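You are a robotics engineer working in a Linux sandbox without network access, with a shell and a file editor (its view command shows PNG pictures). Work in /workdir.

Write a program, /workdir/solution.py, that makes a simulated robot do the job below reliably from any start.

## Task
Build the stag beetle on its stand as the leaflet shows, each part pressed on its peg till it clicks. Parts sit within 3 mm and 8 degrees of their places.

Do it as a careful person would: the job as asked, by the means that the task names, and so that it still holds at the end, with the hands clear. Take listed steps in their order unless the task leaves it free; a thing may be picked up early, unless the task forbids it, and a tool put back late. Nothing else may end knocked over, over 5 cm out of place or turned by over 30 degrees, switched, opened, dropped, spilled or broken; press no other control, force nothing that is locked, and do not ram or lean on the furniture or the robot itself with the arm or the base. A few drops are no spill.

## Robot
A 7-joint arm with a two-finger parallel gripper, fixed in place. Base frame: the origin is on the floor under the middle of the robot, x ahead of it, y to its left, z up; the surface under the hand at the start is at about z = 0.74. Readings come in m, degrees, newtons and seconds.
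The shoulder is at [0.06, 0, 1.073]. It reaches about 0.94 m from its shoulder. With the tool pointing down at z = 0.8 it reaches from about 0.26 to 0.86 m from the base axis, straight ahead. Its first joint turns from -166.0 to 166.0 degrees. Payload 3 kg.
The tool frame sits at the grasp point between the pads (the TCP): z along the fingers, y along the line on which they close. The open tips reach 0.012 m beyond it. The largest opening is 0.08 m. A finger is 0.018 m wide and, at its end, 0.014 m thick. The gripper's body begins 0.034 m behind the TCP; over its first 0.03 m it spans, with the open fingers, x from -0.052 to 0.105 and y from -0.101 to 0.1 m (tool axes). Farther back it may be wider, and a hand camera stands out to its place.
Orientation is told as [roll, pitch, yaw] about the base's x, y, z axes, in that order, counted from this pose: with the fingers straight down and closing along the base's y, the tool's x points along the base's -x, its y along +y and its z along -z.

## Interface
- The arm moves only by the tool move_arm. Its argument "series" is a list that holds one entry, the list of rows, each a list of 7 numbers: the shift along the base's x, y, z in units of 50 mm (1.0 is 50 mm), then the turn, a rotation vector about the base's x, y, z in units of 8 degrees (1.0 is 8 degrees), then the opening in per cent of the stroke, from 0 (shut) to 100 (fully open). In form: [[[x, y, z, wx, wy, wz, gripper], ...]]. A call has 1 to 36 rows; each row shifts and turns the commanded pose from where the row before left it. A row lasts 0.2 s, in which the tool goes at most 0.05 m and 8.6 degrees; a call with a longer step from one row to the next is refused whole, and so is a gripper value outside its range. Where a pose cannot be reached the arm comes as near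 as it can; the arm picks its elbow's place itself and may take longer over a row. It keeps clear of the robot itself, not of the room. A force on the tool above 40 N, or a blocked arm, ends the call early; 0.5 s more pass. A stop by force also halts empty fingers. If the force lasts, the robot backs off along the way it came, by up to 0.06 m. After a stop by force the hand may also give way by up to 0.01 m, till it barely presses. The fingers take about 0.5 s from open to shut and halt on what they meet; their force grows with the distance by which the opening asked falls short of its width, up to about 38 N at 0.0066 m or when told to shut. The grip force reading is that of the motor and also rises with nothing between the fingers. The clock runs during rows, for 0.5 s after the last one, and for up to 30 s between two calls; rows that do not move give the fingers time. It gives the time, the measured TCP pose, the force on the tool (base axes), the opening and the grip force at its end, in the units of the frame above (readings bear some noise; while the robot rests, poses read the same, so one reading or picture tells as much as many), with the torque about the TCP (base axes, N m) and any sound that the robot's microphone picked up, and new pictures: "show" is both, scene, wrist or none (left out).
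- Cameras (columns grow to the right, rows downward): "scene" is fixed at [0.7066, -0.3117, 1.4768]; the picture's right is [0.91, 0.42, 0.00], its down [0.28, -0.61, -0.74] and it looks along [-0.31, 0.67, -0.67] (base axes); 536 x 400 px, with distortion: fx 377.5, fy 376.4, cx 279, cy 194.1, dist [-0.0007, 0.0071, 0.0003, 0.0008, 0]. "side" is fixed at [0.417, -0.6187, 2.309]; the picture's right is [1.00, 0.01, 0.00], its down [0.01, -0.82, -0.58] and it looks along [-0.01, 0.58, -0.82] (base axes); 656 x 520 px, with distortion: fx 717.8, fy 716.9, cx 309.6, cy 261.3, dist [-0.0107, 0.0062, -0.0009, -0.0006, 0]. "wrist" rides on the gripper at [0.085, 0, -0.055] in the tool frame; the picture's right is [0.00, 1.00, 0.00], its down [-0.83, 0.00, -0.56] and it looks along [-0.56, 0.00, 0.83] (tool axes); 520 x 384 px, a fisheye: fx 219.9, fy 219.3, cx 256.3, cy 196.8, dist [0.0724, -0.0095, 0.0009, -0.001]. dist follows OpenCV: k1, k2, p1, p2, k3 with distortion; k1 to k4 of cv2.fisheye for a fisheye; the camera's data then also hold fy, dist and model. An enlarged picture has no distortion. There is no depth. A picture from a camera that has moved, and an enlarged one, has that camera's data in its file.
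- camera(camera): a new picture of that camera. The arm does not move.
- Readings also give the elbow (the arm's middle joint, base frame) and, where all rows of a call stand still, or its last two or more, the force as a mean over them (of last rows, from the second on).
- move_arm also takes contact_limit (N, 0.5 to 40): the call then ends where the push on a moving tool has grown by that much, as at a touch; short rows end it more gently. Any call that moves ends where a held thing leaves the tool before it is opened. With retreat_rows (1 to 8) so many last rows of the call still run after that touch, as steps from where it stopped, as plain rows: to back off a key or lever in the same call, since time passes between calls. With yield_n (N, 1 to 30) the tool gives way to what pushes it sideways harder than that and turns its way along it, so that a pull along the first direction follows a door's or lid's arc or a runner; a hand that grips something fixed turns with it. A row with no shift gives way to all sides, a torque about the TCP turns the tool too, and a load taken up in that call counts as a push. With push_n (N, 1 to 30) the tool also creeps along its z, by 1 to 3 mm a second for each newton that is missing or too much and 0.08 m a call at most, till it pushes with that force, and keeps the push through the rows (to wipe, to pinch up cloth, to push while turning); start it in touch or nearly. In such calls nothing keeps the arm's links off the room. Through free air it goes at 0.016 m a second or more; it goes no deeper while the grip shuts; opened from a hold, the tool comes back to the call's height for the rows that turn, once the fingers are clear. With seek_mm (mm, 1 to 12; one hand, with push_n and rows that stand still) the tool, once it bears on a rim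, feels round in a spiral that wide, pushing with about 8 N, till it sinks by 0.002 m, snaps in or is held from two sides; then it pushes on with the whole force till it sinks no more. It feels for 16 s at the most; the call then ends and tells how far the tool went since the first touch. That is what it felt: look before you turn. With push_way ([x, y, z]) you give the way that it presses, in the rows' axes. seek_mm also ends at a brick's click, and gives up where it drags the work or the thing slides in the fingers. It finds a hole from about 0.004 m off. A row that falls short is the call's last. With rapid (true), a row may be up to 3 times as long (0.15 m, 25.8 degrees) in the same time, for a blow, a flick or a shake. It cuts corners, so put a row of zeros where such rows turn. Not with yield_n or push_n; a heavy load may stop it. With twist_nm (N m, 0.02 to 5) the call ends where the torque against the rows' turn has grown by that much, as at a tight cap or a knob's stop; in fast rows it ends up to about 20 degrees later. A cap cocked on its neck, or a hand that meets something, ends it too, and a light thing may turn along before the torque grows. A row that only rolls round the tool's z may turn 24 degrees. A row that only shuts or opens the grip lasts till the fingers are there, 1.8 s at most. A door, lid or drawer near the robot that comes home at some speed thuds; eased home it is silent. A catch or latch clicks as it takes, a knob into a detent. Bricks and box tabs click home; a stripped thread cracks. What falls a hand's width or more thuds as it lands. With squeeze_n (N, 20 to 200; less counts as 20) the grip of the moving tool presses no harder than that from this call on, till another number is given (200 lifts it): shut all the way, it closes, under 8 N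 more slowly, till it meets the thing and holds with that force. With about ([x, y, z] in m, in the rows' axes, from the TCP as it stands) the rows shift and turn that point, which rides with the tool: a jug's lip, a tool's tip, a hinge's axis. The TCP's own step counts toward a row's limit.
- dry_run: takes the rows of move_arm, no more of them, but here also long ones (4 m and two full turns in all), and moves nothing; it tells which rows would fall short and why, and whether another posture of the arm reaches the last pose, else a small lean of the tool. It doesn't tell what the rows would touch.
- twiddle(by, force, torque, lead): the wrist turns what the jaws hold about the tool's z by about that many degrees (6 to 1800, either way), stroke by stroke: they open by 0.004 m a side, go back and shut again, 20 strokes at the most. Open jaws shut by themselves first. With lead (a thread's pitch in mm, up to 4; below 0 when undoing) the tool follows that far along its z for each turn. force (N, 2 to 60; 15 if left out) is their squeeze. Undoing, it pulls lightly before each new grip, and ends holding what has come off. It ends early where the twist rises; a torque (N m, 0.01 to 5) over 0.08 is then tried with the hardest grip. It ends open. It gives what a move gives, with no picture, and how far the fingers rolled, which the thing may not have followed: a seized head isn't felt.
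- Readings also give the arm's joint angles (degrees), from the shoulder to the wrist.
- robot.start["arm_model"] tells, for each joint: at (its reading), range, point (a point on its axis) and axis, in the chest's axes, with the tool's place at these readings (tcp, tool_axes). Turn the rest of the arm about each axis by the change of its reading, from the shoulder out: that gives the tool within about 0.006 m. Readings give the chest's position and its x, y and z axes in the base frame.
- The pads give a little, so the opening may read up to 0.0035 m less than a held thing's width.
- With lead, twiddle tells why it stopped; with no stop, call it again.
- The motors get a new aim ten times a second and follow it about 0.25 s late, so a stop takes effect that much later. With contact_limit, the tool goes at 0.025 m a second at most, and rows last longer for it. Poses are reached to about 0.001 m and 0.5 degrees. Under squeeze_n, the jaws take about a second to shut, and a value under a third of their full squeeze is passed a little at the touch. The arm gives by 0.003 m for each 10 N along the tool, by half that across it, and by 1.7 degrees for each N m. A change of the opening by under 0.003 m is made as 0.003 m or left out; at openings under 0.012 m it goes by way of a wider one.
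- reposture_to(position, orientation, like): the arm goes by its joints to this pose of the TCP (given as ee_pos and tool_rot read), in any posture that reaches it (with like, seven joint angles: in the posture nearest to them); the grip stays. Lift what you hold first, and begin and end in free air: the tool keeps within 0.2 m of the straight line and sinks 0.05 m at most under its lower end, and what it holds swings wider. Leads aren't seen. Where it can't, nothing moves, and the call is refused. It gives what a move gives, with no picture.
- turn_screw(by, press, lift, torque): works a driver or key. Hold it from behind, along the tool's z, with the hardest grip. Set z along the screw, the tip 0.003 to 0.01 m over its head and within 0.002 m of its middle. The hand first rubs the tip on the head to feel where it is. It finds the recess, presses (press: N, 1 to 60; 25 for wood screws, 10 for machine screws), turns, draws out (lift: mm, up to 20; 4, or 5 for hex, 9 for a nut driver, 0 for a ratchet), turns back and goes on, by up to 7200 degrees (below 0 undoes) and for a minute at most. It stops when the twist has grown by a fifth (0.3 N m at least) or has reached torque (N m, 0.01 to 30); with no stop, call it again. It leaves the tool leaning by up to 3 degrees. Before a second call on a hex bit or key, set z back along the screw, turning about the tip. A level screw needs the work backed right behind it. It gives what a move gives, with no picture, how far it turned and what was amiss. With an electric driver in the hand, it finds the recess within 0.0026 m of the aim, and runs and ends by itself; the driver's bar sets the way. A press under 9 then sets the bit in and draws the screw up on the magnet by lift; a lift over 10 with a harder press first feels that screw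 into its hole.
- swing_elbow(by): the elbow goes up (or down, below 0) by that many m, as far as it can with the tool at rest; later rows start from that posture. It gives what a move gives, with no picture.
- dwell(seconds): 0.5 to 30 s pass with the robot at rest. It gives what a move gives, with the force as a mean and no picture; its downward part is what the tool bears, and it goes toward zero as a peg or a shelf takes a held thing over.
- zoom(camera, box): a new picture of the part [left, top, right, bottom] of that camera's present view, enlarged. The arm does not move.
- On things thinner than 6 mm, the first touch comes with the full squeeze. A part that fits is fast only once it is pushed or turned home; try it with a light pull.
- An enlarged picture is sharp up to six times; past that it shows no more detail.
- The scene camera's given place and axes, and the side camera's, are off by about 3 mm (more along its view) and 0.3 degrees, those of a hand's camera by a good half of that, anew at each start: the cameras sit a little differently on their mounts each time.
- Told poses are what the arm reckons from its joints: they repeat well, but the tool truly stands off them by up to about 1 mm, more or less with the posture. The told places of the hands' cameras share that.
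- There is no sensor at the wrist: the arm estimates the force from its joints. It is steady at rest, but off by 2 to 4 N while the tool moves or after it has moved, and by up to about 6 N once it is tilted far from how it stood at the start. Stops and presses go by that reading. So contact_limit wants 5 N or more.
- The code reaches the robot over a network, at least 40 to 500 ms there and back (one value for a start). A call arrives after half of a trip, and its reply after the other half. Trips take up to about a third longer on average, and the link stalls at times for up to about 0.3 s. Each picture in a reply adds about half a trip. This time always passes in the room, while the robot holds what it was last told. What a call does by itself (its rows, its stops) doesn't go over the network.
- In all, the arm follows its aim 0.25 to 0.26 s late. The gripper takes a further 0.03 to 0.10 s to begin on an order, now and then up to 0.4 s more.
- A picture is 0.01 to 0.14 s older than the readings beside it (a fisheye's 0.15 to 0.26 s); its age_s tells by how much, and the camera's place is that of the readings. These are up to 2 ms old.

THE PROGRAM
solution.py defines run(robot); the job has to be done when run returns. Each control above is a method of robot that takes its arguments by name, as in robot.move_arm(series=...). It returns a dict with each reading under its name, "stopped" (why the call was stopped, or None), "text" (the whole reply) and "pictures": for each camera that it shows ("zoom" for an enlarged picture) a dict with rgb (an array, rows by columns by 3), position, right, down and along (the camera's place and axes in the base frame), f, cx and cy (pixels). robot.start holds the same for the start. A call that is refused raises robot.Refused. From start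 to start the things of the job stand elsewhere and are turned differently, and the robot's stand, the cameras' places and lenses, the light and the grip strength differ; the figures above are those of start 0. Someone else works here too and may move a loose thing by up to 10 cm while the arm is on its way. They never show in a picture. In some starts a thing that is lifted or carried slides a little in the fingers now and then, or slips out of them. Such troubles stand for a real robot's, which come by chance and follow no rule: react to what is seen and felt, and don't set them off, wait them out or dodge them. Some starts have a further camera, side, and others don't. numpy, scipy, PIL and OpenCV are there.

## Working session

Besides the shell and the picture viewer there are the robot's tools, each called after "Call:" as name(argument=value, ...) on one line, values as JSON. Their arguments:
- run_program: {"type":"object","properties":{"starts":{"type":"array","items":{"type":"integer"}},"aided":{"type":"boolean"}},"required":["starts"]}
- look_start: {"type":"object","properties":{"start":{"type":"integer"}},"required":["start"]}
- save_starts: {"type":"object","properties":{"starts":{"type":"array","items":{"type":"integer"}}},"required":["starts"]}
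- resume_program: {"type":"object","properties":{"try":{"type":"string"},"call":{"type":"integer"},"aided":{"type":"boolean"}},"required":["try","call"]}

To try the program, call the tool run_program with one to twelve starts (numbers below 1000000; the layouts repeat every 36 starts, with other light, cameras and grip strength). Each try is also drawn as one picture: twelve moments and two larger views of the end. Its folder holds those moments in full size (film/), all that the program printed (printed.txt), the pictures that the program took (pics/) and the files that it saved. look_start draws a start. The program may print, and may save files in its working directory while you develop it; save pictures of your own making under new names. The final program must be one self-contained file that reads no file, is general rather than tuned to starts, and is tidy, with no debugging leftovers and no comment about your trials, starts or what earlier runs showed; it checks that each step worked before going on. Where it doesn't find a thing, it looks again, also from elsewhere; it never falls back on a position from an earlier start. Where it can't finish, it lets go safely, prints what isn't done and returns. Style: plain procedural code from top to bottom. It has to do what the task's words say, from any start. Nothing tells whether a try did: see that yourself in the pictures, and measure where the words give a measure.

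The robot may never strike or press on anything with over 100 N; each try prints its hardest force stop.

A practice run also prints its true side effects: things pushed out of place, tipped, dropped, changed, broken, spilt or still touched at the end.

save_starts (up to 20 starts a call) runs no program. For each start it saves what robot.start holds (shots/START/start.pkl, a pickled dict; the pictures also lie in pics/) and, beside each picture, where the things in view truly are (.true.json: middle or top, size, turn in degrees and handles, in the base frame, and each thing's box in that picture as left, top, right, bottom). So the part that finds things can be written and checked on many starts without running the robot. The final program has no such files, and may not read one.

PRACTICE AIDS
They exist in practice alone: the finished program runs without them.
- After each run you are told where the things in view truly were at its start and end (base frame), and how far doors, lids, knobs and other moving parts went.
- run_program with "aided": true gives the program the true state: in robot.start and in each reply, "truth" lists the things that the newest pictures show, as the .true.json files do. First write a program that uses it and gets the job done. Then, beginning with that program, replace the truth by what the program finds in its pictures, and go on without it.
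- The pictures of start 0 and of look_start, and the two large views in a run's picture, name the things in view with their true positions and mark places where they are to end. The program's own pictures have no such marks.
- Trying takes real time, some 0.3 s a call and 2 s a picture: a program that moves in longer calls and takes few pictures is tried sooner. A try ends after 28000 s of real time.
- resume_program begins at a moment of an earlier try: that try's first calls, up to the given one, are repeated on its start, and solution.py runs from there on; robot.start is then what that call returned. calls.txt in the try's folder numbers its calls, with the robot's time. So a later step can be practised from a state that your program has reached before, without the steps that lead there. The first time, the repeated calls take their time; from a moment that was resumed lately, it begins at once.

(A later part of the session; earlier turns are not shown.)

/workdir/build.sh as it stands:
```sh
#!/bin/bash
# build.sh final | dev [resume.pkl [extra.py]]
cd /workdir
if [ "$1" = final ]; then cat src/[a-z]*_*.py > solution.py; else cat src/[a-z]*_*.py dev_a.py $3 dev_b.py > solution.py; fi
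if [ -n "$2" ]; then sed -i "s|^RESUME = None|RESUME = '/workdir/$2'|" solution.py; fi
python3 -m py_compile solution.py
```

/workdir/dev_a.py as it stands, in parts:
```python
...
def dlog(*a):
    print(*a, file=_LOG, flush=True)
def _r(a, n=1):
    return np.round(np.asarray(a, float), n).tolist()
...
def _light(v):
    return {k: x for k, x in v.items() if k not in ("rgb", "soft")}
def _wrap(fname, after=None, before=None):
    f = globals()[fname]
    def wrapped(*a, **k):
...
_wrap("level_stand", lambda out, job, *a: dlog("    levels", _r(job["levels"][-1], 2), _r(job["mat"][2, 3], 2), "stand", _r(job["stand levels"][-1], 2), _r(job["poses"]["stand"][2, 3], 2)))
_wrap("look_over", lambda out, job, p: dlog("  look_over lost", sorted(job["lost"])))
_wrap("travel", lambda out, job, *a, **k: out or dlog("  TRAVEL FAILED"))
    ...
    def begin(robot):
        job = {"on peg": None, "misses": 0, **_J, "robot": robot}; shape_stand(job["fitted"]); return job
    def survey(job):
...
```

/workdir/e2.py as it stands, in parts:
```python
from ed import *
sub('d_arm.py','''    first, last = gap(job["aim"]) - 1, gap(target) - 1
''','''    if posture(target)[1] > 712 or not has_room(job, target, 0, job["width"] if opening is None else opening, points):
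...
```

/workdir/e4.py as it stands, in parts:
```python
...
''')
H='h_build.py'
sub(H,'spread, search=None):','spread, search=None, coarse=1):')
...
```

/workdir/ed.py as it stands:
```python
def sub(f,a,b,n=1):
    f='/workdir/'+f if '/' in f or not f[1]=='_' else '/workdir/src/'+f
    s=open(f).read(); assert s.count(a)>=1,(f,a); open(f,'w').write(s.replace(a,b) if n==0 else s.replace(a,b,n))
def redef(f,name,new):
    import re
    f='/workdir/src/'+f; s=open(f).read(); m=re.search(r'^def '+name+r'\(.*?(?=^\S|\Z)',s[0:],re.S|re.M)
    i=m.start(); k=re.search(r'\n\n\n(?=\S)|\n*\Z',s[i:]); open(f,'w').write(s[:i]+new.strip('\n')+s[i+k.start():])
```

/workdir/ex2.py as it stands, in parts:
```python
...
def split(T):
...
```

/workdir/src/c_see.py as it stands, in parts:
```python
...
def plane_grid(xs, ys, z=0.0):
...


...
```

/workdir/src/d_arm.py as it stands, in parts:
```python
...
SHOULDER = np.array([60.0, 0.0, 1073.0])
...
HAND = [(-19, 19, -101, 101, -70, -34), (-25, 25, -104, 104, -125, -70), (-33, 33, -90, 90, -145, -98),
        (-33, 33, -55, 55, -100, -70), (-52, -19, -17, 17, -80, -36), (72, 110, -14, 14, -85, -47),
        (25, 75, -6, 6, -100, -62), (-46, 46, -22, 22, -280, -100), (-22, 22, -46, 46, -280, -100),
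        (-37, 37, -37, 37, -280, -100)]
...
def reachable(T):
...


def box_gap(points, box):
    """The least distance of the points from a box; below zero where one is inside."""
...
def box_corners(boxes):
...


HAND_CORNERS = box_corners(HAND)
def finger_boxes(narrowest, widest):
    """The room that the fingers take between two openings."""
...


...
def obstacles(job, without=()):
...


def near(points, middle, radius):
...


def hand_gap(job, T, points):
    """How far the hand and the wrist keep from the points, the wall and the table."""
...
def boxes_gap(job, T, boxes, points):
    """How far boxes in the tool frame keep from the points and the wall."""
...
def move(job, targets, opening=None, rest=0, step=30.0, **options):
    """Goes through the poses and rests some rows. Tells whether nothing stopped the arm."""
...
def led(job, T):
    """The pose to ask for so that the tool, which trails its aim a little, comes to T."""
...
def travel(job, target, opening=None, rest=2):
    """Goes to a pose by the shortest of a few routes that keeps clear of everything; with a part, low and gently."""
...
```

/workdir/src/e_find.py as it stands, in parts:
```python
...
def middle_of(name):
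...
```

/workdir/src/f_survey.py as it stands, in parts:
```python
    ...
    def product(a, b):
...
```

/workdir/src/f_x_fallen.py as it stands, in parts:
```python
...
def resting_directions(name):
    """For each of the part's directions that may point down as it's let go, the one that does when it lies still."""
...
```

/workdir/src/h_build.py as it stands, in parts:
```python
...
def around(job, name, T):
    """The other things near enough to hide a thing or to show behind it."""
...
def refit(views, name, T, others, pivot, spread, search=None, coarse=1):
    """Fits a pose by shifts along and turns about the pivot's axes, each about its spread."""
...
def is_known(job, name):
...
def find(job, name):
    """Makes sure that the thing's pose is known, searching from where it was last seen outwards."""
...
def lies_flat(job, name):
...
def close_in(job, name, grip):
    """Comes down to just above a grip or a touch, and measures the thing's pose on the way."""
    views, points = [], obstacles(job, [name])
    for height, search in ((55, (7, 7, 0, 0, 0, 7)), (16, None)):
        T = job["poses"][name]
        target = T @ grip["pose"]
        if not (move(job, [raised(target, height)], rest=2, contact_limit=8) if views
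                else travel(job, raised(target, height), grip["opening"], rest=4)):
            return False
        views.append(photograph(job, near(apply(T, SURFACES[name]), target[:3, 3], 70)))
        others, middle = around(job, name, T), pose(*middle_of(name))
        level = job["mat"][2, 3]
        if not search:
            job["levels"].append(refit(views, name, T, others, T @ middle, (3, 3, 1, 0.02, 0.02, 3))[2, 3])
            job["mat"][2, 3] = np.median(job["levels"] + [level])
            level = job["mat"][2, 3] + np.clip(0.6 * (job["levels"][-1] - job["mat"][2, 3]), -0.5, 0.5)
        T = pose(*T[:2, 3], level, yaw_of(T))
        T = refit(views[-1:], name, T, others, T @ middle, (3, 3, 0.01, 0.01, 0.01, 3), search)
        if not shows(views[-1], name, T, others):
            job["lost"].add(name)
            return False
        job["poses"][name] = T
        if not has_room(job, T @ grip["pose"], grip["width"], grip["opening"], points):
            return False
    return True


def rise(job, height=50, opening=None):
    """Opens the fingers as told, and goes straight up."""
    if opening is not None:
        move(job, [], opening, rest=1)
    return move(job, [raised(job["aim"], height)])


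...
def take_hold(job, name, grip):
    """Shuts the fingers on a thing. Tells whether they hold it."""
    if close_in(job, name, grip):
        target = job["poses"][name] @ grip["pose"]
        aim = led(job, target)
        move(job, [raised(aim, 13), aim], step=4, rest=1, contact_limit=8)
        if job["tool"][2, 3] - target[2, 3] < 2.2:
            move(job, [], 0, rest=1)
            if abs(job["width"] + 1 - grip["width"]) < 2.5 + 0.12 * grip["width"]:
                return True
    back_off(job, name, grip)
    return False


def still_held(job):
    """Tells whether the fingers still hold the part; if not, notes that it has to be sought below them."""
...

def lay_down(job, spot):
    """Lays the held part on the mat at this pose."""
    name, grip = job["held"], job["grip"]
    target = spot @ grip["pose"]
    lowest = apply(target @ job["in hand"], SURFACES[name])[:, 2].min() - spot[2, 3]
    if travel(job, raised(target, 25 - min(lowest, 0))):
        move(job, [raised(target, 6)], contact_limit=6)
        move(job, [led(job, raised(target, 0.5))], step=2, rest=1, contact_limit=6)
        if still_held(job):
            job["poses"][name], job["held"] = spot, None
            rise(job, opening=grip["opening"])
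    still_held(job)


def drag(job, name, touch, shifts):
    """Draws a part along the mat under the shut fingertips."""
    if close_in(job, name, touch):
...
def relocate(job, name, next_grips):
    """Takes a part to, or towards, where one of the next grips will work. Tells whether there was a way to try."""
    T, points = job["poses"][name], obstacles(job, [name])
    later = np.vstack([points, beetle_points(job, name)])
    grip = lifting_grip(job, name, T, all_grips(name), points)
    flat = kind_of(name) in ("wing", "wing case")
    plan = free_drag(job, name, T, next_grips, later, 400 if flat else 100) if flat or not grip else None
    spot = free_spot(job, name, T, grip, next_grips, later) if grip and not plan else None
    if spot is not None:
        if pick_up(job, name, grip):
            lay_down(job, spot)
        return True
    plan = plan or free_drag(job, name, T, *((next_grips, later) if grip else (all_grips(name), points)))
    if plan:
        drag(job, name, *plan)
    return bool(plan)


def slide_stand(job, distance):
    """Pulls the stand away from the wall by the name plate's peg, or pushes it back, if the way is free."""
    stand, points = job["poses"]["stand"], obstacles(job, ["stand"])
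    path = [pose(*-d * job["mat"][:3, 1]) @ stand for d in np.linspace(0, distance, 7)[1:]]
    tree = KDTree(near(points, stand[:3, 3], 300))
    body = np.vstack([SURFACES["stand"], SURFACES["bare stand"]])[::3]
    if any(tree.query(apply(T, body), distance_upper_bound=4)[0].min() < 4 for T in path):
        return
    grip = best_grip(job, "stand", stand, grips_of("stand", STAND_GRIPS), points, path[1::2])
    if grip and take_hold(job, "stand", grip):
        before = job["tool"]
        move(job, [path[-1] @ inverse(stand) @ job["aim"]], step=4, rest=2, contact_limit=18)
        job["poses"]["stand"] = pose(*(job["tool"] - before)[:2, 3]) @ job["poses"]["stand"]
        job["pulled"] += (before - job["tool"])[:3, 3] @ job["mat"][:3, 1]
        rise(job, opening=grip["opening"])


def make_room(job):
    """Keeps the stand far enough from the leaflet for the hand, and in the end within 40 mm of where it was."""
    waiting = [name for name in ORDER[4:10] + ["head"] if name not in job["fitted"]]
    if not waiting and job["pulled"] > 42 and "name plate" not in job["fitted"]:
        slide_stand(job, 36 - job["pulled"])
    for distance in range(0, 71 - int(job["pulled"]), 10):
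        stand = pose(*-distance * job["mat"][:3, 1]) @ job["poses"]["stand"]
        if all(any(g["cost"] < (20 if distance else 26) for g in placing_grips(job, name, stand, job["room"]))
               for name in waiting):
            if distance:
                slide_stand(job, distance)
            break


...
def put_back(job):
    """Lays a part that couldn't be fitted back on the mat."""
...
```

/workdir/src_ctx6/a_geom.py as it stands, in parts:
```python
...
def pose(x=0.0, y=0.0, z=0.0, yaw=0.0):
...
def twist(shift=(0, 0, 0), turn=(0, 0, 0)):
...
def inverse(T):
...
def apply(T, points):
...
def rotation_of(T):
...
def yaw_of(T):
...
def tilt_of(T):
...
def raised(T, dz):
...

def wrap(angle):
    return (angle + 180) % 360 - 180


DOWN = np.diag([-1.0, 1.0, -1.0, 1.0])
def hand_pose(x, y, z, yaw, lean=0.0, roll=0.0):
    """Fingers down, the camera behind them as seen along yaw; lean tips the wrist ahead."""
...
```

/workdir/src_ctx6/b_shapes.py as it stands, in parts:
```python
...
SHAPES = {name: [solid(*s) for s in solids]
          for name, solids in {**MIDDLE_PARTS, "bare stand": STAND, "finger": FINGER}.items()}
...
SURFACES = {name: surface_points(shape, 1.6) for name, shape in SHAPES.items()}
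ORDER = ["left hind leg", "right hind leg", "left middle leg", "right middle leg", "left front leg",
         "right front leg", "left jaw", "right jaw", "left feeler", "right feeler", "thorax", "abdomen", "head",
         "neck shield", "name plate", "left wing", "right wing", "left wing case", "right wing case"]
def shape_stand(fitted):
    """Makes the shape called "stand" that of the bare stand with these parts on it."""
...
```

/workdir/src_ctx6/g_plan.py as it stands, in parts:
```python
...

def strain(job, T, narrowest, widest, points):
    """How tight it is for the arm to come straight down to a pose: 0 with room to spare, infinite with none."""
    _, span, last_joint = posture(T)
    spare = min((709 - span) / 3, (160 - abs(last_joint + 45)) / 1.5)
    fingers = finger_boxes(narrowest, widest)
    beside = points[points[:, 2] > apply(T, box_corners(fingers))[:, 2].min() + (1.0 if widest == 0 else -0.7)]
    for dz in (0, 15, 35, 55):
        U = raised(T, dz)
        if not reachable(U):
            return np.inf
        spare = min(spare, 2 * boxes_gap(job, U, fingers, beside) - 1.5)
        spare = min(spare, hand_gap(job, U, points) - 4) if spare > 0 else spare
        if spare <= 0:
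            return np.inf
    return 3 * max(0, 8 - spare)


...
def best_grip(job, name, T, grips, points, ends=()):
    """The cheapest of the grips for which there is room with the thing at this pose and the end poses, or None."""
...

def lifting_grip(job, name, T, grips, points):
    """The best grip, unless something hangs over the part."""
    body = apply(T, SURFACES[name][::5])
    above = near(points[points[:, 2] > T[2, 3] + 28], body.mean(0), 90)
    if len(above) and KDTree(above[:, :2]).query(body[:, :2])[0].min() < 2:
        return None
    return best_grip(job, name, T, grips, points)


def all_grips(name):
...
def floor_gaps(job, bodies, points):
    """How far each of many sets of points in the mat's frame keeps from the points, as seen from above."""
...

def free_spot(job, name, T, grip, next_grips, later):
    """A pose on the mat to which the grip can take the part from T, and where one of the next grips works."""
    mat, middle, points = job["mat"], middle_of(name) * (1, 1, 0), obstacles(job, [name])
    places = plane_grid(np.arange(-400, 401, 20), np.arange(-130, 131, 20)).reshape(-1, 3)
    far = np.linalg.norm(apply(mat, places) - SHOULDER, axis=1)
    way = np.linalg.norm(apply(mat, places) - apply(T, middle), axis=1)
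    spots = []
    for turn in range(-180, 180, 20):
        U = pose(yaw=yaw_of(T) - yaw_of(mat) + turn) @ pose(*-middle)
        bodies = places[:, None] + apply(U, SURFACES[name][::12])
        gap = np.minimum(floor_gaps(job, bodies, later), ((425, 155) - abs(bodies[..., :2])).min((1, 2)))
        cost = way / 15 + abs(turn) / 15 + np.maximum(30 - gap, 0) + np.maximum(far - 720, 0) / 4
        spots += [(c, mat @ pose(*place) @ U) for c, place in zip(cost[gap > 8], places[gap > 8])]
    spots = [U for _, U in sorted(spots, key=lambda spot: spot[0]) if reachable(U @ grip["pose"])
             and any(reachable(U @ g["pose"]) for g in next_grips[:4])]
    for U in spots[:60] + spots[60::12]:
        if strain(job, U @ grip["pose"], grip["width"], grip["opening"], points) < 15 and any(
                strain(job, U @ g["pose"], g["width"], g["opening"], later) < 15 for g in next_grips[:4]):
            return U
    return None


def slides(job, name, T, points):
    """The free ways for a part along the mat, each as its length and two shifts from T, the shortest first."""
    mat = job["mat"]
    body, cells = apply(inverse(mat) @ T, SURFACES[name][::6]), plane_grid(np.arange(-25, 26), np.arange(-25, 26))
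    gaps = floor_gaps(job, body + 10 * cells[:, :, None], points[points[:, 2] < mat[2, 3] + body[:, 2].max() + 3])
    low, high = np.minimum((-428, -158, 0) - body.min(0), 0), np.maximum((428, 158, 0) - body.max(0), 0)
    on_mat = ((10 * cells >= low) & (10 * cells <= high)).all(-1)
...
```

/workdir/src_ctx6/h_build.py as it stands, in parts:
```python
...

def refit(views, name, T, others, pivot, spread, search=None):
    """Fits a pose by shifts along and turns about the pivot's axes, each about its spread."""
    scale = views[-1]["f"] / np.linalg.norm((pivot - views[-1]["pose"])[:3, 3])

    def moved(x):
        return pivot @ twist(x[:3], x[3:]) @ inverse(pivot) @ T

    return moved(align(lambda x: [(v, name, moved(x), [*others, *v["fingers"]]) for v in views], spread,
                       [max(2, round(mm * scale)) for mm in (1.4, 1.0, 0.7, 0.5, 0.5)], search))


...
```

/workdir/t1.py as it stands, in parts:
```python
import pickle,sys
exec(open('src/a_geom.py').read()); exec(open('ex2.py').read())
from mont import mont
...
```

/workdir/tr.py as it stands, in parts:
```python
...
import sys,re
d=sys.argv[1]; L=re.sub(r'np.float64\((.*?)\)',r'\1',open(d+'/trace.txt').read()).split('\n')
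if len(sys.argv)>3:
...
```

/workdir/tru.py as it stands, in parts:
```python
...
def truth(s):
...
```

```bash
cd /workdir && grep -n '"misses"' dev_*.py | cut -c1-80; sed -i 's/"misses": 0, \*\*_J/"misses": 0, "guesses": {}, **_J/' dev_*.py; cat > e5.py <<'EOF'
from ed import *
G='g_plan.py'; H='h_build.py'; D='d_arm.py'
sub('a_geom.py','def wrap(','''def backed(T, distance):
    """A tool pose drawn back as steeply as it can be with the pads staying in their planes."""
    up = (0, 0, 1) - T[2, 1] * T[:3, 1]
    return pose(*distance * up / np.linalg.norm(up)) @ T


def wrap(''')
sub(G,'U = raised(T, dz)\n','U = backed(T, dz)\n')
sub(G,'def strain(','''def pinch_lines(name):
    """Frames whose y axes run through two sides of the part that face each other, with the widths between those."""
    lines = []
    for s, share in product([s for s in SHAPES[name] if s["radius"] > 7], (0.27, 0.5)):
        centre = np.r_[s["middle"][:2], s["corners"][:, 2].min() + share * np.ptp(s["corners"][:, 2])]
        for turn in [(0, 0, yaw) for yaw in range(0, 180, 10)] + [(90, 0, 0)]:
            frame, ends = twist(centre, turn), []
            for planes in (other["planes"] for other in SHAPES[name]):
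                slope = planes[:, :3] @ frame[:3, 1] + 1e-9
                reach = -(planes @ frame[:, 3]) / slope
                i, o = np.where(slope < 0, reach, -np.inf).argmax(), np.where(slope > 0, reach, np.inf).argmin()
                ends += [(reach[i], -slope[i]), (reach[o], slope[o])] if reach[i] < reach[o] else []
            (low, square_low), (high, square_high) = min(ends), max(ends)
            frame = frame @ pose(y=(low + high) / 2)
            if min(square_low, square_high) > 0.99 and 4 < high - low < 72 and not any(
                    np.linalg.norm((frame - F)[:3, 3]) < 3 and abs(frame[:3, 1] @ F[:3, 1]) > 0.99 for F, _ in lines):
                lines.append((frame, high - low))
    return lines


def loose_grips(job, name, T):
    """Grips for a part that lies any way round."""
    grips = []
    for k, (frame, width) in enumerate(pinch_lines(name)):
        centre, across, opening = (T @ frame)[:3, 3], (T @ frame)[:3, 1], np.clip(width + 9, 13, 80)
        for side, lean in product((1, -1), (-30, -23, -15, 0, 15, 30, 44)) if abs(across[2]) < 0.55 else ():
            x, y, z = side * across
            roll = np.degrees(np.arcsin(z))
            U = hand_pose(*centre, np.degrees(np.arctan2(-x, y)), lean, roll) @ pose(-np.clip(lean / 6, -5, 5), 0, -6)
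            sunk = job["mat"][2, 3] + 1.2 - apply(U, box_corners(finger_boxes(width, opening)))[:, 2].min()
            U = inverse(T) @ backed(U, max(sunk, 0))
            own = apply(inverse(U), SURFACES[name])
            if sunk < 3.5 and min(box_gap(own, box) for box in HAND + finger_boxes(width + 2.5, opening)) > 0:
                cost = (np.linalg.norm(frame[:3, 3] - middle_of(name)) / 8 + 60 / width + abs(lean) / 8 + abs(roll) / 3
                        + 2 * max(sunk, 0))
                grips.append({"pose": U, "width": width, "opening": opening, "key": (name, k, side, 0), "cost": cost})
    return grips


def releases(job, name, grips):
    """The grips, each with the pose over the origin in which it would best let the part go to come to rest upright."""
    tilts = np.degrees(np.arccos(-np.c_[resting_directions(name)[:, 2], DIRECTIONS[:, 2]]))
    outcome = (0.6 * tilts[:, 0] + 35 * (tilts[:, 0] > 20) + 0.3 * tilts[:, 1])[NEIGHBOURS].mean(1)
    hands = np.array([hand_pose(0, 0, 0, 0, *a) for a in product(range(-30, 101, 10), range(-50, 51, 10))])
    awkward = np.array([abs(lean) / 8 + abs(roll) / 5 for lean, roll in product(range(-30, 101, 10), range(-50, 51, 10))])
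    chosen = []
    for grip in grips:
        parts = hands @ inverse(grip["pose"])
        hanging = 1 - (parts[:, 2, :3] @ SURFACES[name][::3].T).min(1) - parts[:, 2, 3]
        corners = np.vstack([HAND_CORNERS, box_corners(finger_boxes(0, letting_go(grip)))])
        margins = np.where(np.arange(len(corners)) < len(HAND_CORNERS), 4, 1.5)
        height = np.maximum((margins - hands[:, 2, :3] @ corners.T).max(1), hanging)
        cost = outcome[(-parts[:, 2, :3] @ DIRECTIONS.T).argmax(1)] + awkward + 0.9 * (height - hanging) + height / 8
        k = cost.argmin()
        chosen.append({**grip, "cost": grip["cost"] + cost[k], "release": raised(parts[k], height[k])})
    return chosen


def letting_go(grip):
    """The opening at which a part falls clear of the fingers."""
    return min(grip["width"] + 20, 80)


def strain(''')
redef(G,'lifting_grip','''
def lifting_grip(job, name, T, grips, points):
    """The best grip, unless something hangs over the part."""
    body = apply(T, SURFACES[name][::5])
    above = near(points[points[:, 2] > max(T[2, 3] + 28, body[:, 2].max())], body.mean(0), 90)
    if len(above) and KDTree(above[:, :2]).query(body[:, :2])[0].min() < 2:
        return None
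    return best_grip(job, name, T, grips, points)
''')
redef(G,'free_spot','''
def free_spot(job, name, T, grip, next_grips, later):
    """A pose like T over the mat to which the grip can take the part, and where one of the next grips works.

    A tilted part also needs the room into which it falls.
    """
    mat, points, body = job["mat"], obstacles(job, [name]), apply(T, SURFACES[name][::12])
    foot, upright = pose(*body[body[:, 2].argmin()]), pose(yaw=yaw_of(T)) @ inverse(twist(turn=rotation_of(T)))
    body = np.vstack([body, apply(foot @ upright @ inverse(foot), body)])
    middle = np.r_[body.mean(0)[:2], mat[2, 3]]
    places = plane_grid(np.arange(-400, 401, 20), np.arange(-130, 131, 20)).reshape(-1, 3)
    far = np.linalg.norm(apply(mat, places) - SHOULDER, axis=1)
    way = np.linalg.norm(apply(mat, places) - middle, axis=1)
    spots = []
    for turn in range(-180, 180, 20):
        U = pose(yaw=turn - yaw_of(mat)) @ pose(*-middle)
        bodies = places[:, None] + apply(U, body)
        gap = np.minimum(floor_gaps(job, bodies, later), ((425, 155) - abs(bodies[..., :2])).min((1, 2)))
        cost = way / 15 + abs(turn) / 15 + np.maximum(30 + tilt_of(T) / 2 - gap, 0) + np.maximum(far - 720, 0) / 4
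        spots += [(c, mat @ pose(*place) @ U @ T) for c, place in zip(cost[gap > 8], places[gap > 8])]
    spots = [U for _, U in sorted(spots, key=lambda spot: spot[0]) if reachable(U @ grip["pose"])
             and any(reachable(U @ g["pose"]) for g in next_grips[:4])]
    for U in spots[:60] + spots[60::12]:
        if strain(job, U @ grip["pose"], grip["width"], grip["opening"], points) < 15 and any(
                strain(job, U @ g["pose"], g["width"], g["opening"], later) < 15 for g in next_grips[:4]):
            return U
    return None
''')
sub(H,'''        if not (move(job, [raised(target, height)], rest=2, contact_limit=8) if views
                else travel(job, raised(target, height), grip["opening"], rest=4)):''','''        if not (move(job, [backed(target, height)], rest=2, contact_limit=8) if views
                else travel(job, backed(target, height), grip["opening"], rest=4)):''')
sub(H,'''        others, middle = around(job, name, T), pose(*middle_of(name))
        level = job["mat"][2, 3]
        if not search:
            job["levels"].append(refit(views, name, T, others, T @ middle, (3, 3, 1, 0.02, 0.02, 3))[2, 3])
            job["mat"][2, 3] = np.median(job["levels"] + [level])
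            level = job["mat"][2, 3] + np.clip(0.6 * (job["levels"][-1] - job["mat"][2, 3]), -0.5, 0.5)
        T = pose(*T[:2, 3], level, yaw_of(T))
        T = refit(views[-1:], name, T, others, T @ middle, (3, 3, 0.01, 0.01, 0.01, 3), search)
''','''        others, middle = around(job, name, T), pose(*apply(T, middle_of(name)))
        if lies_flat(job, name):
            level = job["mat"][2, 3]
            if not search:
                job["levels"].append(refit(views, name, T, others, middle, (3, 3, 1, 0.02, 0.02, 3))[2, 3])
                job["mat"][2, 3] = np.median(job["levels"] + [level])
                level = job["mat"][2, 3] + np.clip(0.6 * (job["levels"][-1] - job["mat"][2, 3]), -0.5, 0.5)
            T = pose(*T[:2, 3], level, yaw_of(T))
            T = refit(views[-1:], name, T, others, middle, (3, 3, 0.01, 0.01, 0.01, 3), search)
        else:
            T = refit(views, name, T, others, middle, (2, 2, 0.4, 1, 1, 2), search and (4, 4, 0, 0, 0, 4))
''')
sub(H,'''    return move(job, [raised(job["aim"], height)])''','''    return move(job, [backed(job["aim"], height)])''')
sub(H,'move(job, [raised(aim, 13), aim], step=4, rest=1, contact_limit=8)','move(job, [backed(aim, 13), aim], step=4, rest=1, contact_limit=8)')
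sub(H,'def slide_stand(','''def set_upright(job, name):
    """Takes up a part that has fallen awry, turns it and lets it go over free mat. Tells whether there was a way."""
    T, points = job["poses"][name], obstacles(job, [name])
    grips = releases(job, name, loose_grips(job, name, T))
    for _ in range(8):
        grip = lifting_grip(job, name, T, grips, points)
        if not grip:
            break
        hand = T @ grip["pose"] @ DOWN
        release = pose(*hand[:2, 3], job["mat"][2, 3], yaw_of(hand)) @ grip["release"]
        wide = {**grip, "opening": letting_go(grip)}
        spot = free_spot(job, name, release, wide, [wide], points)
        if spot is not None:
            if pick_up(job, name, grip):
                job["grip"] = wide
                job["failed"].append(grip["key"])
                lay_down(job, spot)
            return True
        grips = [g for g in grips if g is not grip]
    return False


def slide_stand(''')
redef(H,'lay_down','''
def lay_down(job, spot):
    """Lets the held part go just over the mat at this pose."""
    name, grip = job["held"], job["grip"]
    target = spot @ grip["pose"]
    lowest = apply(target @ job["in hand"], SURFACES[name])[:, 2].min() - job["mat"][2, 3]
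    if travel(job, raised(target, 18 - min(lowest, 0))):
        if move(job, [raised(target, 6)], contact_limit=6):
            move(job, [led(job, raised(target, 0.5))], step=2, rest=1, contact_limit=6)
        if still_held(job):
            job["poses"][name], job["held"] = spot, None
            if not lies_flat(job, name) or tilt_of(job["in hand"] @ grip["pose"]) > 12:
                job["lost"].add(name)
            rise(job, opening=grip["opening"])
    still_held(job)
''')
sub(H,'''    make_room(job)
''','''    for part in [part for part in ORDER if is_known(job, part) and not lies_flat(job, part)]:
        if set_upright(job, part):
            put_back(job)
            return job["held"] is None and (find(job, part) or part != name)
    if not lies_flat(job, name):
        return False
    make_room(job)
''')
EOF
python3 e5.py; cat > t29.py <<'EOF'
# righting plans for saved fallen states
exec(open('dv.py').read())
def lr(H):
    U=H@DOWN; y=U[:3,1]; yaw=np.degrees(np.arctan2(-y[0],y[1])); roll=np.degrees(np.arcsin(y[2])); L=twist(turn=(-roll,0,0))@pose(yaw=-yaw)@U
    return round(rotation_of(L)[1]),round(roll)
def pick_up(job,name,grip): job['grip']=grip; return True
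def lay_down(job,spot):
    g=job['grip']; name=g['key'][0]; T=job['poses'][name]; d=resting_directions(name)[(DIRECTIONS@-spot[2,:3]).argmax()]
    print(f"   w{g['width']:.0f} at{(g['pose']@pose(z=6))[:3,3].round().tolist()} grip{lr(T@g['pose'])} release{lr(spot@g['pose'])} tilt {tilt_of(spot):.0f} -> {np.degrees(np.arccos(-d[2])):.0f} drop {apply(spot,SURFACES[name])[:,2].min()-740:.0f} tcp {(spot@g['pose'])[2,3]-740:.0f} cost {g['cost']:.0f} moved {np.linalg.norm((spot-T)[:2,3]):.0f}")
if __name__=='__main__':
  for f in sorted(glob.glob('fallen_*.pkl')):
    name,job=pickle.load(open(f,'rb')); shape_stand(job['fitted']); t=time.time(); print(name,round(tilt_of(job['poses'][name])),len(pinch_lines(name)),len(loose_grips(job,name,job['poses'][name])),end='')
    if not set_upright(job,name): print(' NO WAY')
  name,job=pickle.load(open('fallen_035_8.pkl','rb')); shape_stand(job['fitted']); P=job['poses'].pop(name)
  for name in ORDER[:10:2]+ORDER[10:16]+[ORDER[17]]:
    U,c=np.unique(resting_directions(name),axis=0,return_counts=True); keep=job['poses'].pop(name,None)
    for u in U[(c>120)&(U[:,2]>-.95)]:
        R=np.eye(4); R[:3,:3]=Rotation.align_vectors([(0,0,-1)],[u])[0].as_matrix(); B=apply(R,SURFACES[name])
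        job['poses'][name]=pose(*apply(job['mat'],(-230,-20,0)))@pose(*-B.mean(0)[:2],-B[:,2].min())@R
        print(name,round(tilt_of(R)),u.round(1),len(loose_grips(job,name,job['poses'][name])),end='')
        if not set_upright(job,name): print(' NO WAY')
        del job['poses'][name]
EOF
time python3 t29.py
```

```text
dev_a.py:74:        job = {"on peg": None, "misses": 0, **_J, "robot": robot}; s
left feeler 87 5 6   w11 at[1.0, -3.0, 6.0] grip(-15, -3) release(40, -30) tilt 60 -> 0 drop -0 tcp 44 cost 50 moved 58
neck shield 29 9 56   w31 at[3.0, -1.0, 13.0] grip(-23, 26) release(-30, 0) tilt 7 -> 0 drop -0 tcp 20 cost 22 moved 99
thorax 15 8 16   w48 at[2.0, 1.0, 14.0] grip(-15, 1) release(0, 0) tilt 0 -> 0 drop -0 tcp 20 cost 9 moved 84
left wing 11 6 0 NO WAY
head 0 4 14 NO WAY
head 175 4 6   w29 at[0.0, 1.0, 3.0] grip(0, 1) release(60, 0) tilt 115 -> 180 drop 2 tcp 35 cost 193 moved 99
name plate 34 7 56 NO WAY
left wing 0 6 0 NO WAY
neck shield 163 9 43   w61 at[0.0, 1.0, 17.0] grip(15, 0) release(-30, 0) tilt 118 -> 115 drop 2 tcp 24 cost 149 moved 74
left hind leg 98 [-0.6  0.8  0.1] 5   w11 at[-0.0, -3.0, 6.0] grip(15, 8) release(0, -30) tilt 60 -> 0 drop 9 tcp 28 cost 58 moved 43
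left hind leg 177 [ 0.  -0.1  1. ] 18   w6 at[-42.0, -46.0, 1.0] grip(-15, 1) release(90, -10) tilt 72 -> 0 drop 1 tcp 60 cost 73 moved 47
left hind leg 48 [ 0.6 -0.4 -0.7] 0 NO WAY
left middle leg 90 [-0.2  1.   0. ] 6   w11 at[3.0, -0.0, 6.0] grip(-15, 0) release(40, -40) tilt 50 -> 0 drop 2 tcp 61 cost 52 moved 60
left middle leg 177 [ 0.  -0.1  1. ] 12   w14 at[2.0, -0.0, 1.0] grip(-15, 3) release(100, 20) tilt 67 -> 0 drop 2 tcp 104 cost 68 moved 14
left middle leg 46 [ 0.3 -0.7 -0.7] 0 NO WAY
left front leg 87 [-0.4 -0.9 -0. ] 6   w11 at[3.0, -0.0, 6.0] grip(-15, 3) release(0, 30) tilt 60 -> 0 drop 2 tcp 28 cost 45 moved 34
left front leg 171 [0.1 0.1 1. ] 6   w14 at[-0.0, -0.0, 2.0] grip(0, -8) release(100, -30) tilt 84 -> 0 drop 2 tcp 100 cost 76 moved 41
left front leg 93 [0.6 0.8 0.1] 8   w11 at[1.0, -2.0, 6.0] grip(15, -3) release(-10, 40) tilt 50 -> 0 drop 0 tcp 49 cost 47 moved 21
left jaw 88 [-0.9 -0.4 -0. ] 8   w11 at[1.0, -2.0, 6.0] grip(-15, 2) release(50, 30) tilt 60 -> 0 drop 2 tcp 57 cost 52 moved 2
left jaw 99 [-0.9 -0.4  0.2] 2 NO WAY
left jaw 173 [0.1 0.1 1. ] 4   w14 at[0.0, -3.0, 1.0] grip(-15, -6) release(90, 0) tilt 71 -> 0 drop 1 tcp 73 cost 60 moved 4
left jaw 87 [ 1.   0.1 -0.1] 2   w11 at[-1.0, -0.0, 6.0] grip(0, -3) release(70, -30) tilt 60 -> 0 drop 1 tcp 67 cost 53 moved 1
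left feeler 88 [-0.6 -0.8 -0. ] 8   w11 at[3.0, -1.0, 6.0] grip(-23, 2) release(20, 30) tilt 60 -> 0 drop 2 tcp 35 cost 47 moved 11
left feeler 174 [-0.1  0.   1. ] 12   w14 at[4.0, -0.0, 2.0] grip(-23, -1) release(80, -20) tilt 72 -> 0 drop 7 tcp 53 cost 69 moved 32
left feeler 92 [0.7 0.7 0. ] 8   w11 at[-2.0, 2.0, 6.0] grip(15, 2) release(0, -30) tilt 60 -> 0 drop 11 tcp 28 cost 49 moved 27
thorax 124 [-0.8 -0.   0.6] 20   w48 at[0.0, 1.0, 19.0] grip(-30, 2) release(50, 0) tilt 45 -> 0 drop 2 tcp 30 cost 30 moved 16
thorax 156 [ 0.  -0.4  0.9] 27   w55 at[0.0, 4.0, 18.0] grip(-30, 0) release(80, 0) tilt 46 -> 0 drop 19 tcp 50 cost 51 moved 41
thorax 80 [ 0.  -1.  -0.2] 20   w55 at[0.0, -2.0, 18.0] grip(30, 0) release(-30, 0) tilt 20 -> 0 drop 2 tcp 30 cost 19 moved 40
thorax 104 [0.  1.  0.2] 20   w55 at[0.0, 2.0, 19.0] grip(30, 1) release(-30, 0) tilt 44 -> 0 drop 2 tcp 33 cost 27 moved 6
thorax 69 [ 0.   0.9 -0.4] 18   w55 at[0.0, 2.0, 16.0] grip(15, 1) release(-30, 0) tilt 24 -> 0 drop 2 tcp 29 cost 19 moved 17
abdomen 180 [0. 0. 1.] 36 NO WAY
head 180 [0. 0. 1.] 12 NO WAY
head 97 [ 0.  -1.   0.1] 15   w24 at[-4.0, 8.0, 12.0] grip(-23, 7) release(60, -20) tilt 70 -> 0 drop 2 tcp 45 cost 55 moved 67
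neck shield 180 [0. 0. 1.] 52   w60 at[-0.0, 2.0, 16.0] grip(-15, 0) release(50, 0) tilt 115 -> 115 drop 1 tcp 25 cost 151 moved 40
neck shield 115 [ 0.  -0.9  0.4] 34   w61 at[0.0, -0.0, 18.0] grip(-15, 1) release(80, 0) tilt 20 -> 0 drop 28 tcp 50 cost 49 moved 59
name plate 90 [-0. -1.  0.] 24   w64 at[0.0, 1.0, 10.0] grip(-15, 0) release(40, 0) tilt 35 -> 0 drop 2 tcp 20 cost 23 moved 21
name plate 94 [-0.   1.   0.1] 22   w15 at[-2.0, -2.0, 8.0] grip(-15, -4) release(60, 30) tilt 60 -> 0 drop 18 tcp 55 cost 66 moved 30
name plate 180 [0. 0. 1.] 36 NO WAY
left wing 175 [-0.1 -0.1  1. ] 6   w14 at[3.0, -0.0, 1.0] grip(-15, 4) release(100, 0) tilt 61 -> 0 drop 2 tcp 107 cost 65 moved 26
left wing case 180 [0. 0. 1.] 35   w39 at[-62.0, 8.0, 6.0] grip(-23, 0) release(90, 0) tilt 67 -> 0 drop 2 tcp 67 cost 45 moved 82
real	6m53.608s
user	9m2.032s
sys	0m0.400s
```

```bash
cd /workdir && cat > e6.py <<'EOF'
from ed import *
G='g_plan.py'; H='h_build.py'
redef(G,'loose_grips','''
def loose_grips(job, name, T):
    """Grips for a part that lies any way round."""
    grips = []
    for (k, (frame, width)), side, lean in product(enumerate(pinch_lines(name)), (1, -1), (-30, -23, -15, 0, 15, 30, 44)):
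        (x, y, z), opening = side * (T @ frame)[:3, 1], np.clip(width + 9, 13, 80)
        roll = np.degrees(np.arcsin(np.clip(z, -1, 1)))
        hand = hand_pose(*(T @ frame)[:3, 3], np.degrees(np.arctan2(-x, y)), lean, roll)
        cost = np.linalg.norm(frame[:3, 3] - middle_of(name)) / 8 + 60 / width + abs(lean) / 8 + abs(roll) / 3
        for depth, aside in product((6, 3), (0, -5, 5)) if abs(roll) < 34 else ():
            U = hand @ pose(aside, 0, depth - 12)
            if apply(U, box_corners(finger_boxes(width, opening)))[:, 2].min() > job["mat"][2, 3] + 0.8:
                own = apply(inverse(U) @ T, SURFACES[name][::2])
                if min(box_gap(own, box) for box in HAND + finger_boxes(width + 2.5, opening)) > 0:
                    grips.append({"pose": inverse(T) @ U, "width": width, "opening": opening,
                                  "key": (name, k, side, 0), "cost": cost + abs(aside) / 2 + 6 - depth})
                    break
    return grips + [g for g in all_grips(name) if abs((T @ g["pose"])[2, 1]) < 0.5 and tilt_of(T) < 35
                    and apply(T @ g["pose"], box_corners(finger_boxes(0, g["opening"])))[:, 2].min() > job["mat"][2, 3]]
''')
sub(G,'len(HAND_CORNERS), 4, 1.5)','len(HAND_CORNERS), 5, 1.5)')
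EOF
python3 e6.py; cat > t30.py <<'EOF'
exec(open('t29.py').read().split("if __name__")[0])
for n in ['head','abdomen','neck shield','thorax','name plate','left hind leg','left jaw','left wing case']: print(n,[(F[:3,3].round().astype(int).tolist(),round(yaw_of(F)) if abs(F[2,1])<.5 else 'z',round(w)) for F,w in pinch_lines(n)])
name,job=pickle.load(open('fallen_035_7.pkl','rb')); shape_stand(job['fitted']); T=job['poses'][name]; pts=obstacles(job,[name])
G=releases(job,name,loose_grips(job,name,T)); print(name,len(G),sum(np.isfinite(strain(job,T@g['pose'],g['width'],g['opening'],pts)) for g in G),lifting_grip(job,name,T,G,pts) is not None)
EOF
python3 t30.py
```

```text
head [([0, 8, 3], 0, 33), ([0, 0, 3], 90, 29), ([0, 9, 15], 0, 35), ([0, 9, 12], 'z', 24)]
abdomen [([0, -1, 2], 0, 36), ([0, -1, 2], 90, 30), ([0, -1, 11], 'z', 22), ([0, -5, 12], 0, 60), ([0, -5, 12], 90, 46), ([0, -5, 11], 'z', 22), ([0, -5, 15], 0, 60), ([0, -5, 15], 90, 46)]
neck shield [([0, 0, 3], 0, 24), ([0, 0, 3], 90, 23), ([0, 0, 13], 'z', 27), ([0, -1, 15], 0, 31), ([0, -1, 15], 80, 60), ([0, -1, 15], 90, 61), ([0, -1, 15], 100, 60), ([-9, -11, 13], 'z', 26), ([9, -11, 13], 'z', 26)]
thorax [([0, 0, 3], 0, 40), ([0, 0, 3], 90, 24), ([0, 0, 9], 'z', 18), ([0, 1, 14], 0, 48), ([0, 1, 14], 90, 55), ([0, 14, 21], 0, 15), ([0, 14, 21], 90, 39), ([0, 14, 15], 'z', 29)]
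name plate [([0, 0, 4], 0, 18), ([0, 0, 4], 90, 64), ([0, 0, 8], 'z', 15), ([0, 0, 7], 0, 18), ([0, 0, 7], 90, 64), ([0, 0, 15], 0, 14), ([0, 0, 15], 90, 60)]
left hind leg [([0, 0, 3], 0, 14), ([0, 0, 3], 90, 14), ([0, 0, 6], 'z', 11), ([-18, -11, 3], 30, 11), ([-25, -15, 3], 30, 11), ([-43, -48, 2], 80, 6)]
left jaw [([0, 0, 3], 90, 14), ([0, 0, 6], 'z', 11), ([-12, 24, 3], 120, 11), ([-17, 48, 3], 80, 9), ([-3, 64, 2], 20, 14)]
left wing case [([0, 0, 3], 0, 14), ([0, 0, 6], 'z', 11), ([-12, 1, 3], 170, 11), ([-58, 8, 4], 0, 39), ([-58, 8, 4], 170, 38), ([-58, 8, 8], 'z', 16)]
name plate 72 0 False
```

```bash
cd /workdir && cat > t30.py <<'EOF'
exec(open('t29.py').read().split("if __name__")[0])
name,job=pickle.load(open('fallen_035_7.pkl','rb')); shape_stand(job['fitted']); T=job['poses'][name]; pts=obstacles(job,[name])
G=loose_grips(job,name,T); R=[]
for g in G:
    U=T@g['pose']; f=finger_boxes(g['width'],g['opening']); b=pts[pts[:,2]>apply(U,box_corners(f))[:,2].min()-.7]
    R.append((round(boxes_gap(job,U,f,b),1),round(boxes_gap(job,U,finger_boxes(g['width'],g['width']+5),b),1),round(hand_gap(job,U,pts),1),round(g['width']),lr(U),reachable(U)))
for r in sorted(R,reverse=True)[:14]: print(r)
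EOF
python3 t30.py | sed 's/np.float64//g; s/np.True_/T/'
```

```text
((-5.1), (-5.1), (6.2), 64, (15, -33), False)
((-5.1), (-5.1), (6.2), 64, (-15, 33), False)
((-5.4), (-5.3), (0.1), 64, (-23, 33), False)
((-5.5), (-4.6), (17.3), 64, (0, -33), False)
((-5.5), (-4.6), (17.0), 64, (0, 33), False)
((-5.5), (-5.1), (12.0), 64, (-15, -33), False)
((-5.5), (-5.1), (5.5), 64, (15, 33), False)
((-5.6), (-5.3), (0.1), 64, (-23, -33), T)
((-5.6), (-5.3), (-4.9), 64, (30, 33), T)
((-5.6), (-5.3), (-6.6), 64, (-30, -33), T)
((-5.7), (-5.3), (-12.5), 64, (44, 33), T)
((-5.8), (-5.5), (-4.1), 64, (30, -33), T)
((-5.8), (-5.5), (-4.1), 64, (-30, 33), T)
((-7.2), (-7.2), (-11.7), 64, (44, -33), T)
```

```bash
cd /workdir && cat > e7.py <<'EOF'
from ed import *
G='g_plan.py'; H='h_build.py'
sub(G,'''    for s, share in product([s for s in SHAPES[name] if s["radius"] > 7], (0.27, 0.5)):
        centre = np.r_[s["middle"][:2], s["corners"][:, 2].min() + share * np.ptp(s["corners"][:, 2])]
''','''    for s, share in product([s for s in SHAPES[name] if s["radius"] > 7], (0.27, 0.5, -0.4, 0.4)):
        size = np.ptp(s["corners"], axis=0)
        centre = s["middle"] + size * ((0, 0, share - 0.5) if abs(share) != 0.4 else (share * (size[0] > 50), 0, 0))
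''')
EOF
python3 - <<'EOF'
import sys; sys.path.insert(0,'/workdir')
from ed import *
G='g_plan.py'
sub(G,'''    for s, share in product([s for s in SHAPES[name] if s["radius"] > 7], (0.27, 0.5)):
        centre = np.r_[s["middle"][:2], s["corners"][:, 2].min() + share * np.ptp(s["corners"][:, 2])]
''','''    for s, shift in product([s for s in SHAPES[name] if s["radius"] > 7],
                            ((0, 0, -0.23), (0, 0, 0), (-0.38, 0, -0.1), (0.38, 0, -0.1))):
        size = np.ptp(s["corners"], axis=0)
        centre = s["middle"] + size * shift * (size[0] > 50, 1, 1)
''')
sub('dev_a.py','''RESUME = None''','''def _lr(H):
    U = H @ DOWN; y = U[:3, 1]; roll = np.degrees(np.arcsin(y[2]))
    return round(rotation_of(twist(turn=(-roll, 0, 0)) @ pose(yaw=-np.degrees(np.arctan2(-y[0], y[1]))) @ U)[1]), round(roll)
_DROPS = []
def _seek(out, job, name, views, point):
    dlog(f"  seek {name} {out[0]:.2f} at{_r(apply(out[1], middle_of(name)), 0)} tilt{tilt_of(out[1]):.0f} truth{job['robot'].truth.get(name) or job['robot'].truth.get('beetle ' + name)}".replace(", ", ","))
    _DROPS.append((name, [_light(v) for v in views], {**job, "robot": None, "poses": dict(job["poses"]), "lost": set(job["lost"]), "fitted": list(job["fitted"])}, dict(job["robot"].truth)))
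    pickle.dump(_DROPS, open("drops.pkl", "wb"))
_wrap("seek", _seek)
_wrap("set_upright", lambda out, job, name: out or dlog("  NO WAY TO SET UPRIGHT", name))
_wrap("lay_down", before=lambda job, spot: tilt_of(spot) > 1 and dlog(f"  tumble w{job['grip']['width']:.0f} from{_lr(job['source'] @ job['grip']['pose'])} to{_lr(spot @ job['grip']['pose'])} tilt{tilt_of(spot):.0f}".replace(", ", ",")))
LIMIT = 99
def _limit(job, name):
    if len(job["fitted"]) >= _J.setdefault("first", len(job["fitted"])) + LIMIT: raise SystemError("limit")
_wrap("work_on", before=_limit)
RESUME = None''') if False else None
s=open('/workdir/dev_a.py').read()
s=s.replace('''RESUME = None''','''def _lr(H):
    U = H @ DOWN; y = U[:3, 1]; roll = np.degrees(np.arcsin(y[2]))
    return round(rotation_of(twist(turn=(-roll, 0, 0)) @ pose(yaw=-np.degrees(np.arctan2(-y[0], y[1]))) @ U)[1]), round(roll)
_DROPS = []
def _seek(out, job, name, views, point):
    dlog(f"  seek {name} {out[0]:.2f} at{_r(apply(out[1], middle_of(name)), 0)} tilt{tilt_of(out[1]):.0f} truth{job['robot'].truth.get(name) or job['robot'].truth.get('beetle ' + name)}".replace(", ", ","))
    _DROPS.append((name, [_light(v) for v in views], {**job, "robot": None, "poses": dict(job["poses"]), "lost": set(job["lost"]), "fitted": list(job["fitted"])}, dict(job["robot"].truth)))
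    pickle.dump(_DROPS, open("drops.pkl", "wb"))
_wrap("seek", _seek)
_wrap("set_upright", lambda out, job, name: out or dlog("  NO WAY TO SET UPRIGHT", name))
_wrap("lay_down", before=lambda job, spot: tilt_of(spot) > 1 and dlog(f"  tumble w{job['grip']['width']:.0f} from{_lr(job['source'] @ job['grip']['pose'])} to{_lr(spot @ job['grip']['pose'])} tilt{tilt_of(spot):.0f}".replace(", ", ",")))
LIMIT = 99
def _limit(job, name):
    if len(job["fitted"]) >= _J.setdefault("first", len(job["fitted"])) + LIMIT: raise SystemError("limit")
_wrap("work_on", before=_limit)
RESUME = None''',1).replace('lambda out, job, p: dlog("  look_over','lambda out, job, *p: dlog("  look_over').replace('pivot, spread, search=None):','pivot, spread, search=None, coarse=0):\n    if coarse: return')
open('/workdir/dev_a.py','w').write(s)
EOF
cat >> build.sh <<'EOF'
if [ -n "$LIMIT" ]; then sed -i "s|^LIMIT = 99|LIMIT = $LIMIT|" solution.py; fi
EOF
LIMIT=1 ./build.sh dev runs/033_start67/job290.pkl; grep -n "^LIMIT\|^RESUME" solution.py
```

```text
2133:LIMIT = 1
2137:RESUME = '/workdir/runs/033_start67/job290.pkl'
```

Call:
resume_program(try="033_start67", call=290, aided=true)

```text
start 67: the program ran to its end; ended at 1935 s after 334 calls; force stops 0; side effects: none; picture: runs/036_start67/film.png
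truly, at the start (base frame, m): beetle stand middle [0.614, 0.124, 0.762], turned -91.0 degrees; beetle abdomen middle [0.614, -0.237, 0.751], turned -76.0 degrees; beetle thorax middle [0.566, 0.479, 0.759], turned 156.0 degrees; neck shield middle [0.693, -0.184, 0.754], turned -88.0 degrees; beetle head middle [0.493, 0.464, 0.752], turned 96.0 degrees; name plate middle [0.605, -0.296, 0.747], turned -178.0 degrees; left front leg middle [0.689, 0.27, 0.746], turned 75.0 degrees; left middle leg middle [0.571, 0.367, 0.746], turned -91.0 degrees; left hind leg middle [0.54, 0.275, 0.746], turned -120.0 degrees; left jaw middle [0.731, 0.515, 0.746], turned -37.0 degrees; left feeler middle [0.654, 0.378, 0.746], turned -108.0 degrees; left wing middle [0.783, 0.27, 0.745], turned -87.0 degrees; left wing case middle [0.838, 0.427, 0.748], turned -53.0 degrees; right front leg middle [0.68, 0.005, 0.746], turned -91.0 degrees; right middle leg middle [0.575, -0.124, 0.746], turned -80.0 degrees; right hind leg middle [0.547, 0.0, 0.746], turned 101.0 degrees
truly, at the end (base frame, m): beetle stand middle [0.613, 0.125, 0.762], turned -90.0 degrees; beetle abdomen middle [0.614, -0.237, 0.751], turned -76.0 degrees; beetle thorax middle [0.566, 0.479, 0.759], turned 156.0 degrees; neck shield middle [0.693, -0.184, 0.754], turned -88.0 degrees; beetle head middle [0.493, 0.464, 0.752], turned 96.0 degrees; name plate middle [0.605, -0.296, 0.747], turned -178.0 degrees; left front leg middle [0.695, 0.178, 0.782], turned -90.0 degrees; left middle leg middle [0.609, 0.19, 0.782], turned -90.0 degrees; left hind leg middle [0.561, 0.176, 0.782], turned -90.0 degrees; left jaw middle [0.739, 0.144, 0.782], turned -90.0 degrees; left feeler middle [0.692, 0.152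, 0.776], turned -84.0 degrees; left wing middle [0.704, 0.408, 0.745], turned -87.0 degrees; left wing case middle [0.838, 0.427, 0.748], turned -53.0 degrees; right front leg middle [0.695, 0.072, 0.782], turned -91.0 degrees; right middle leg middle [0.608, 0.061, 0.782], turned -91.0 degrees; right hind leg middle [0.561, 0.074, 0.782], turned -90.0 degrees
Not fitted: left feeler, right feeler, thorax, abdomen, head, neck shield, name plate, left wing, right wing, left wing case, right wing case
```

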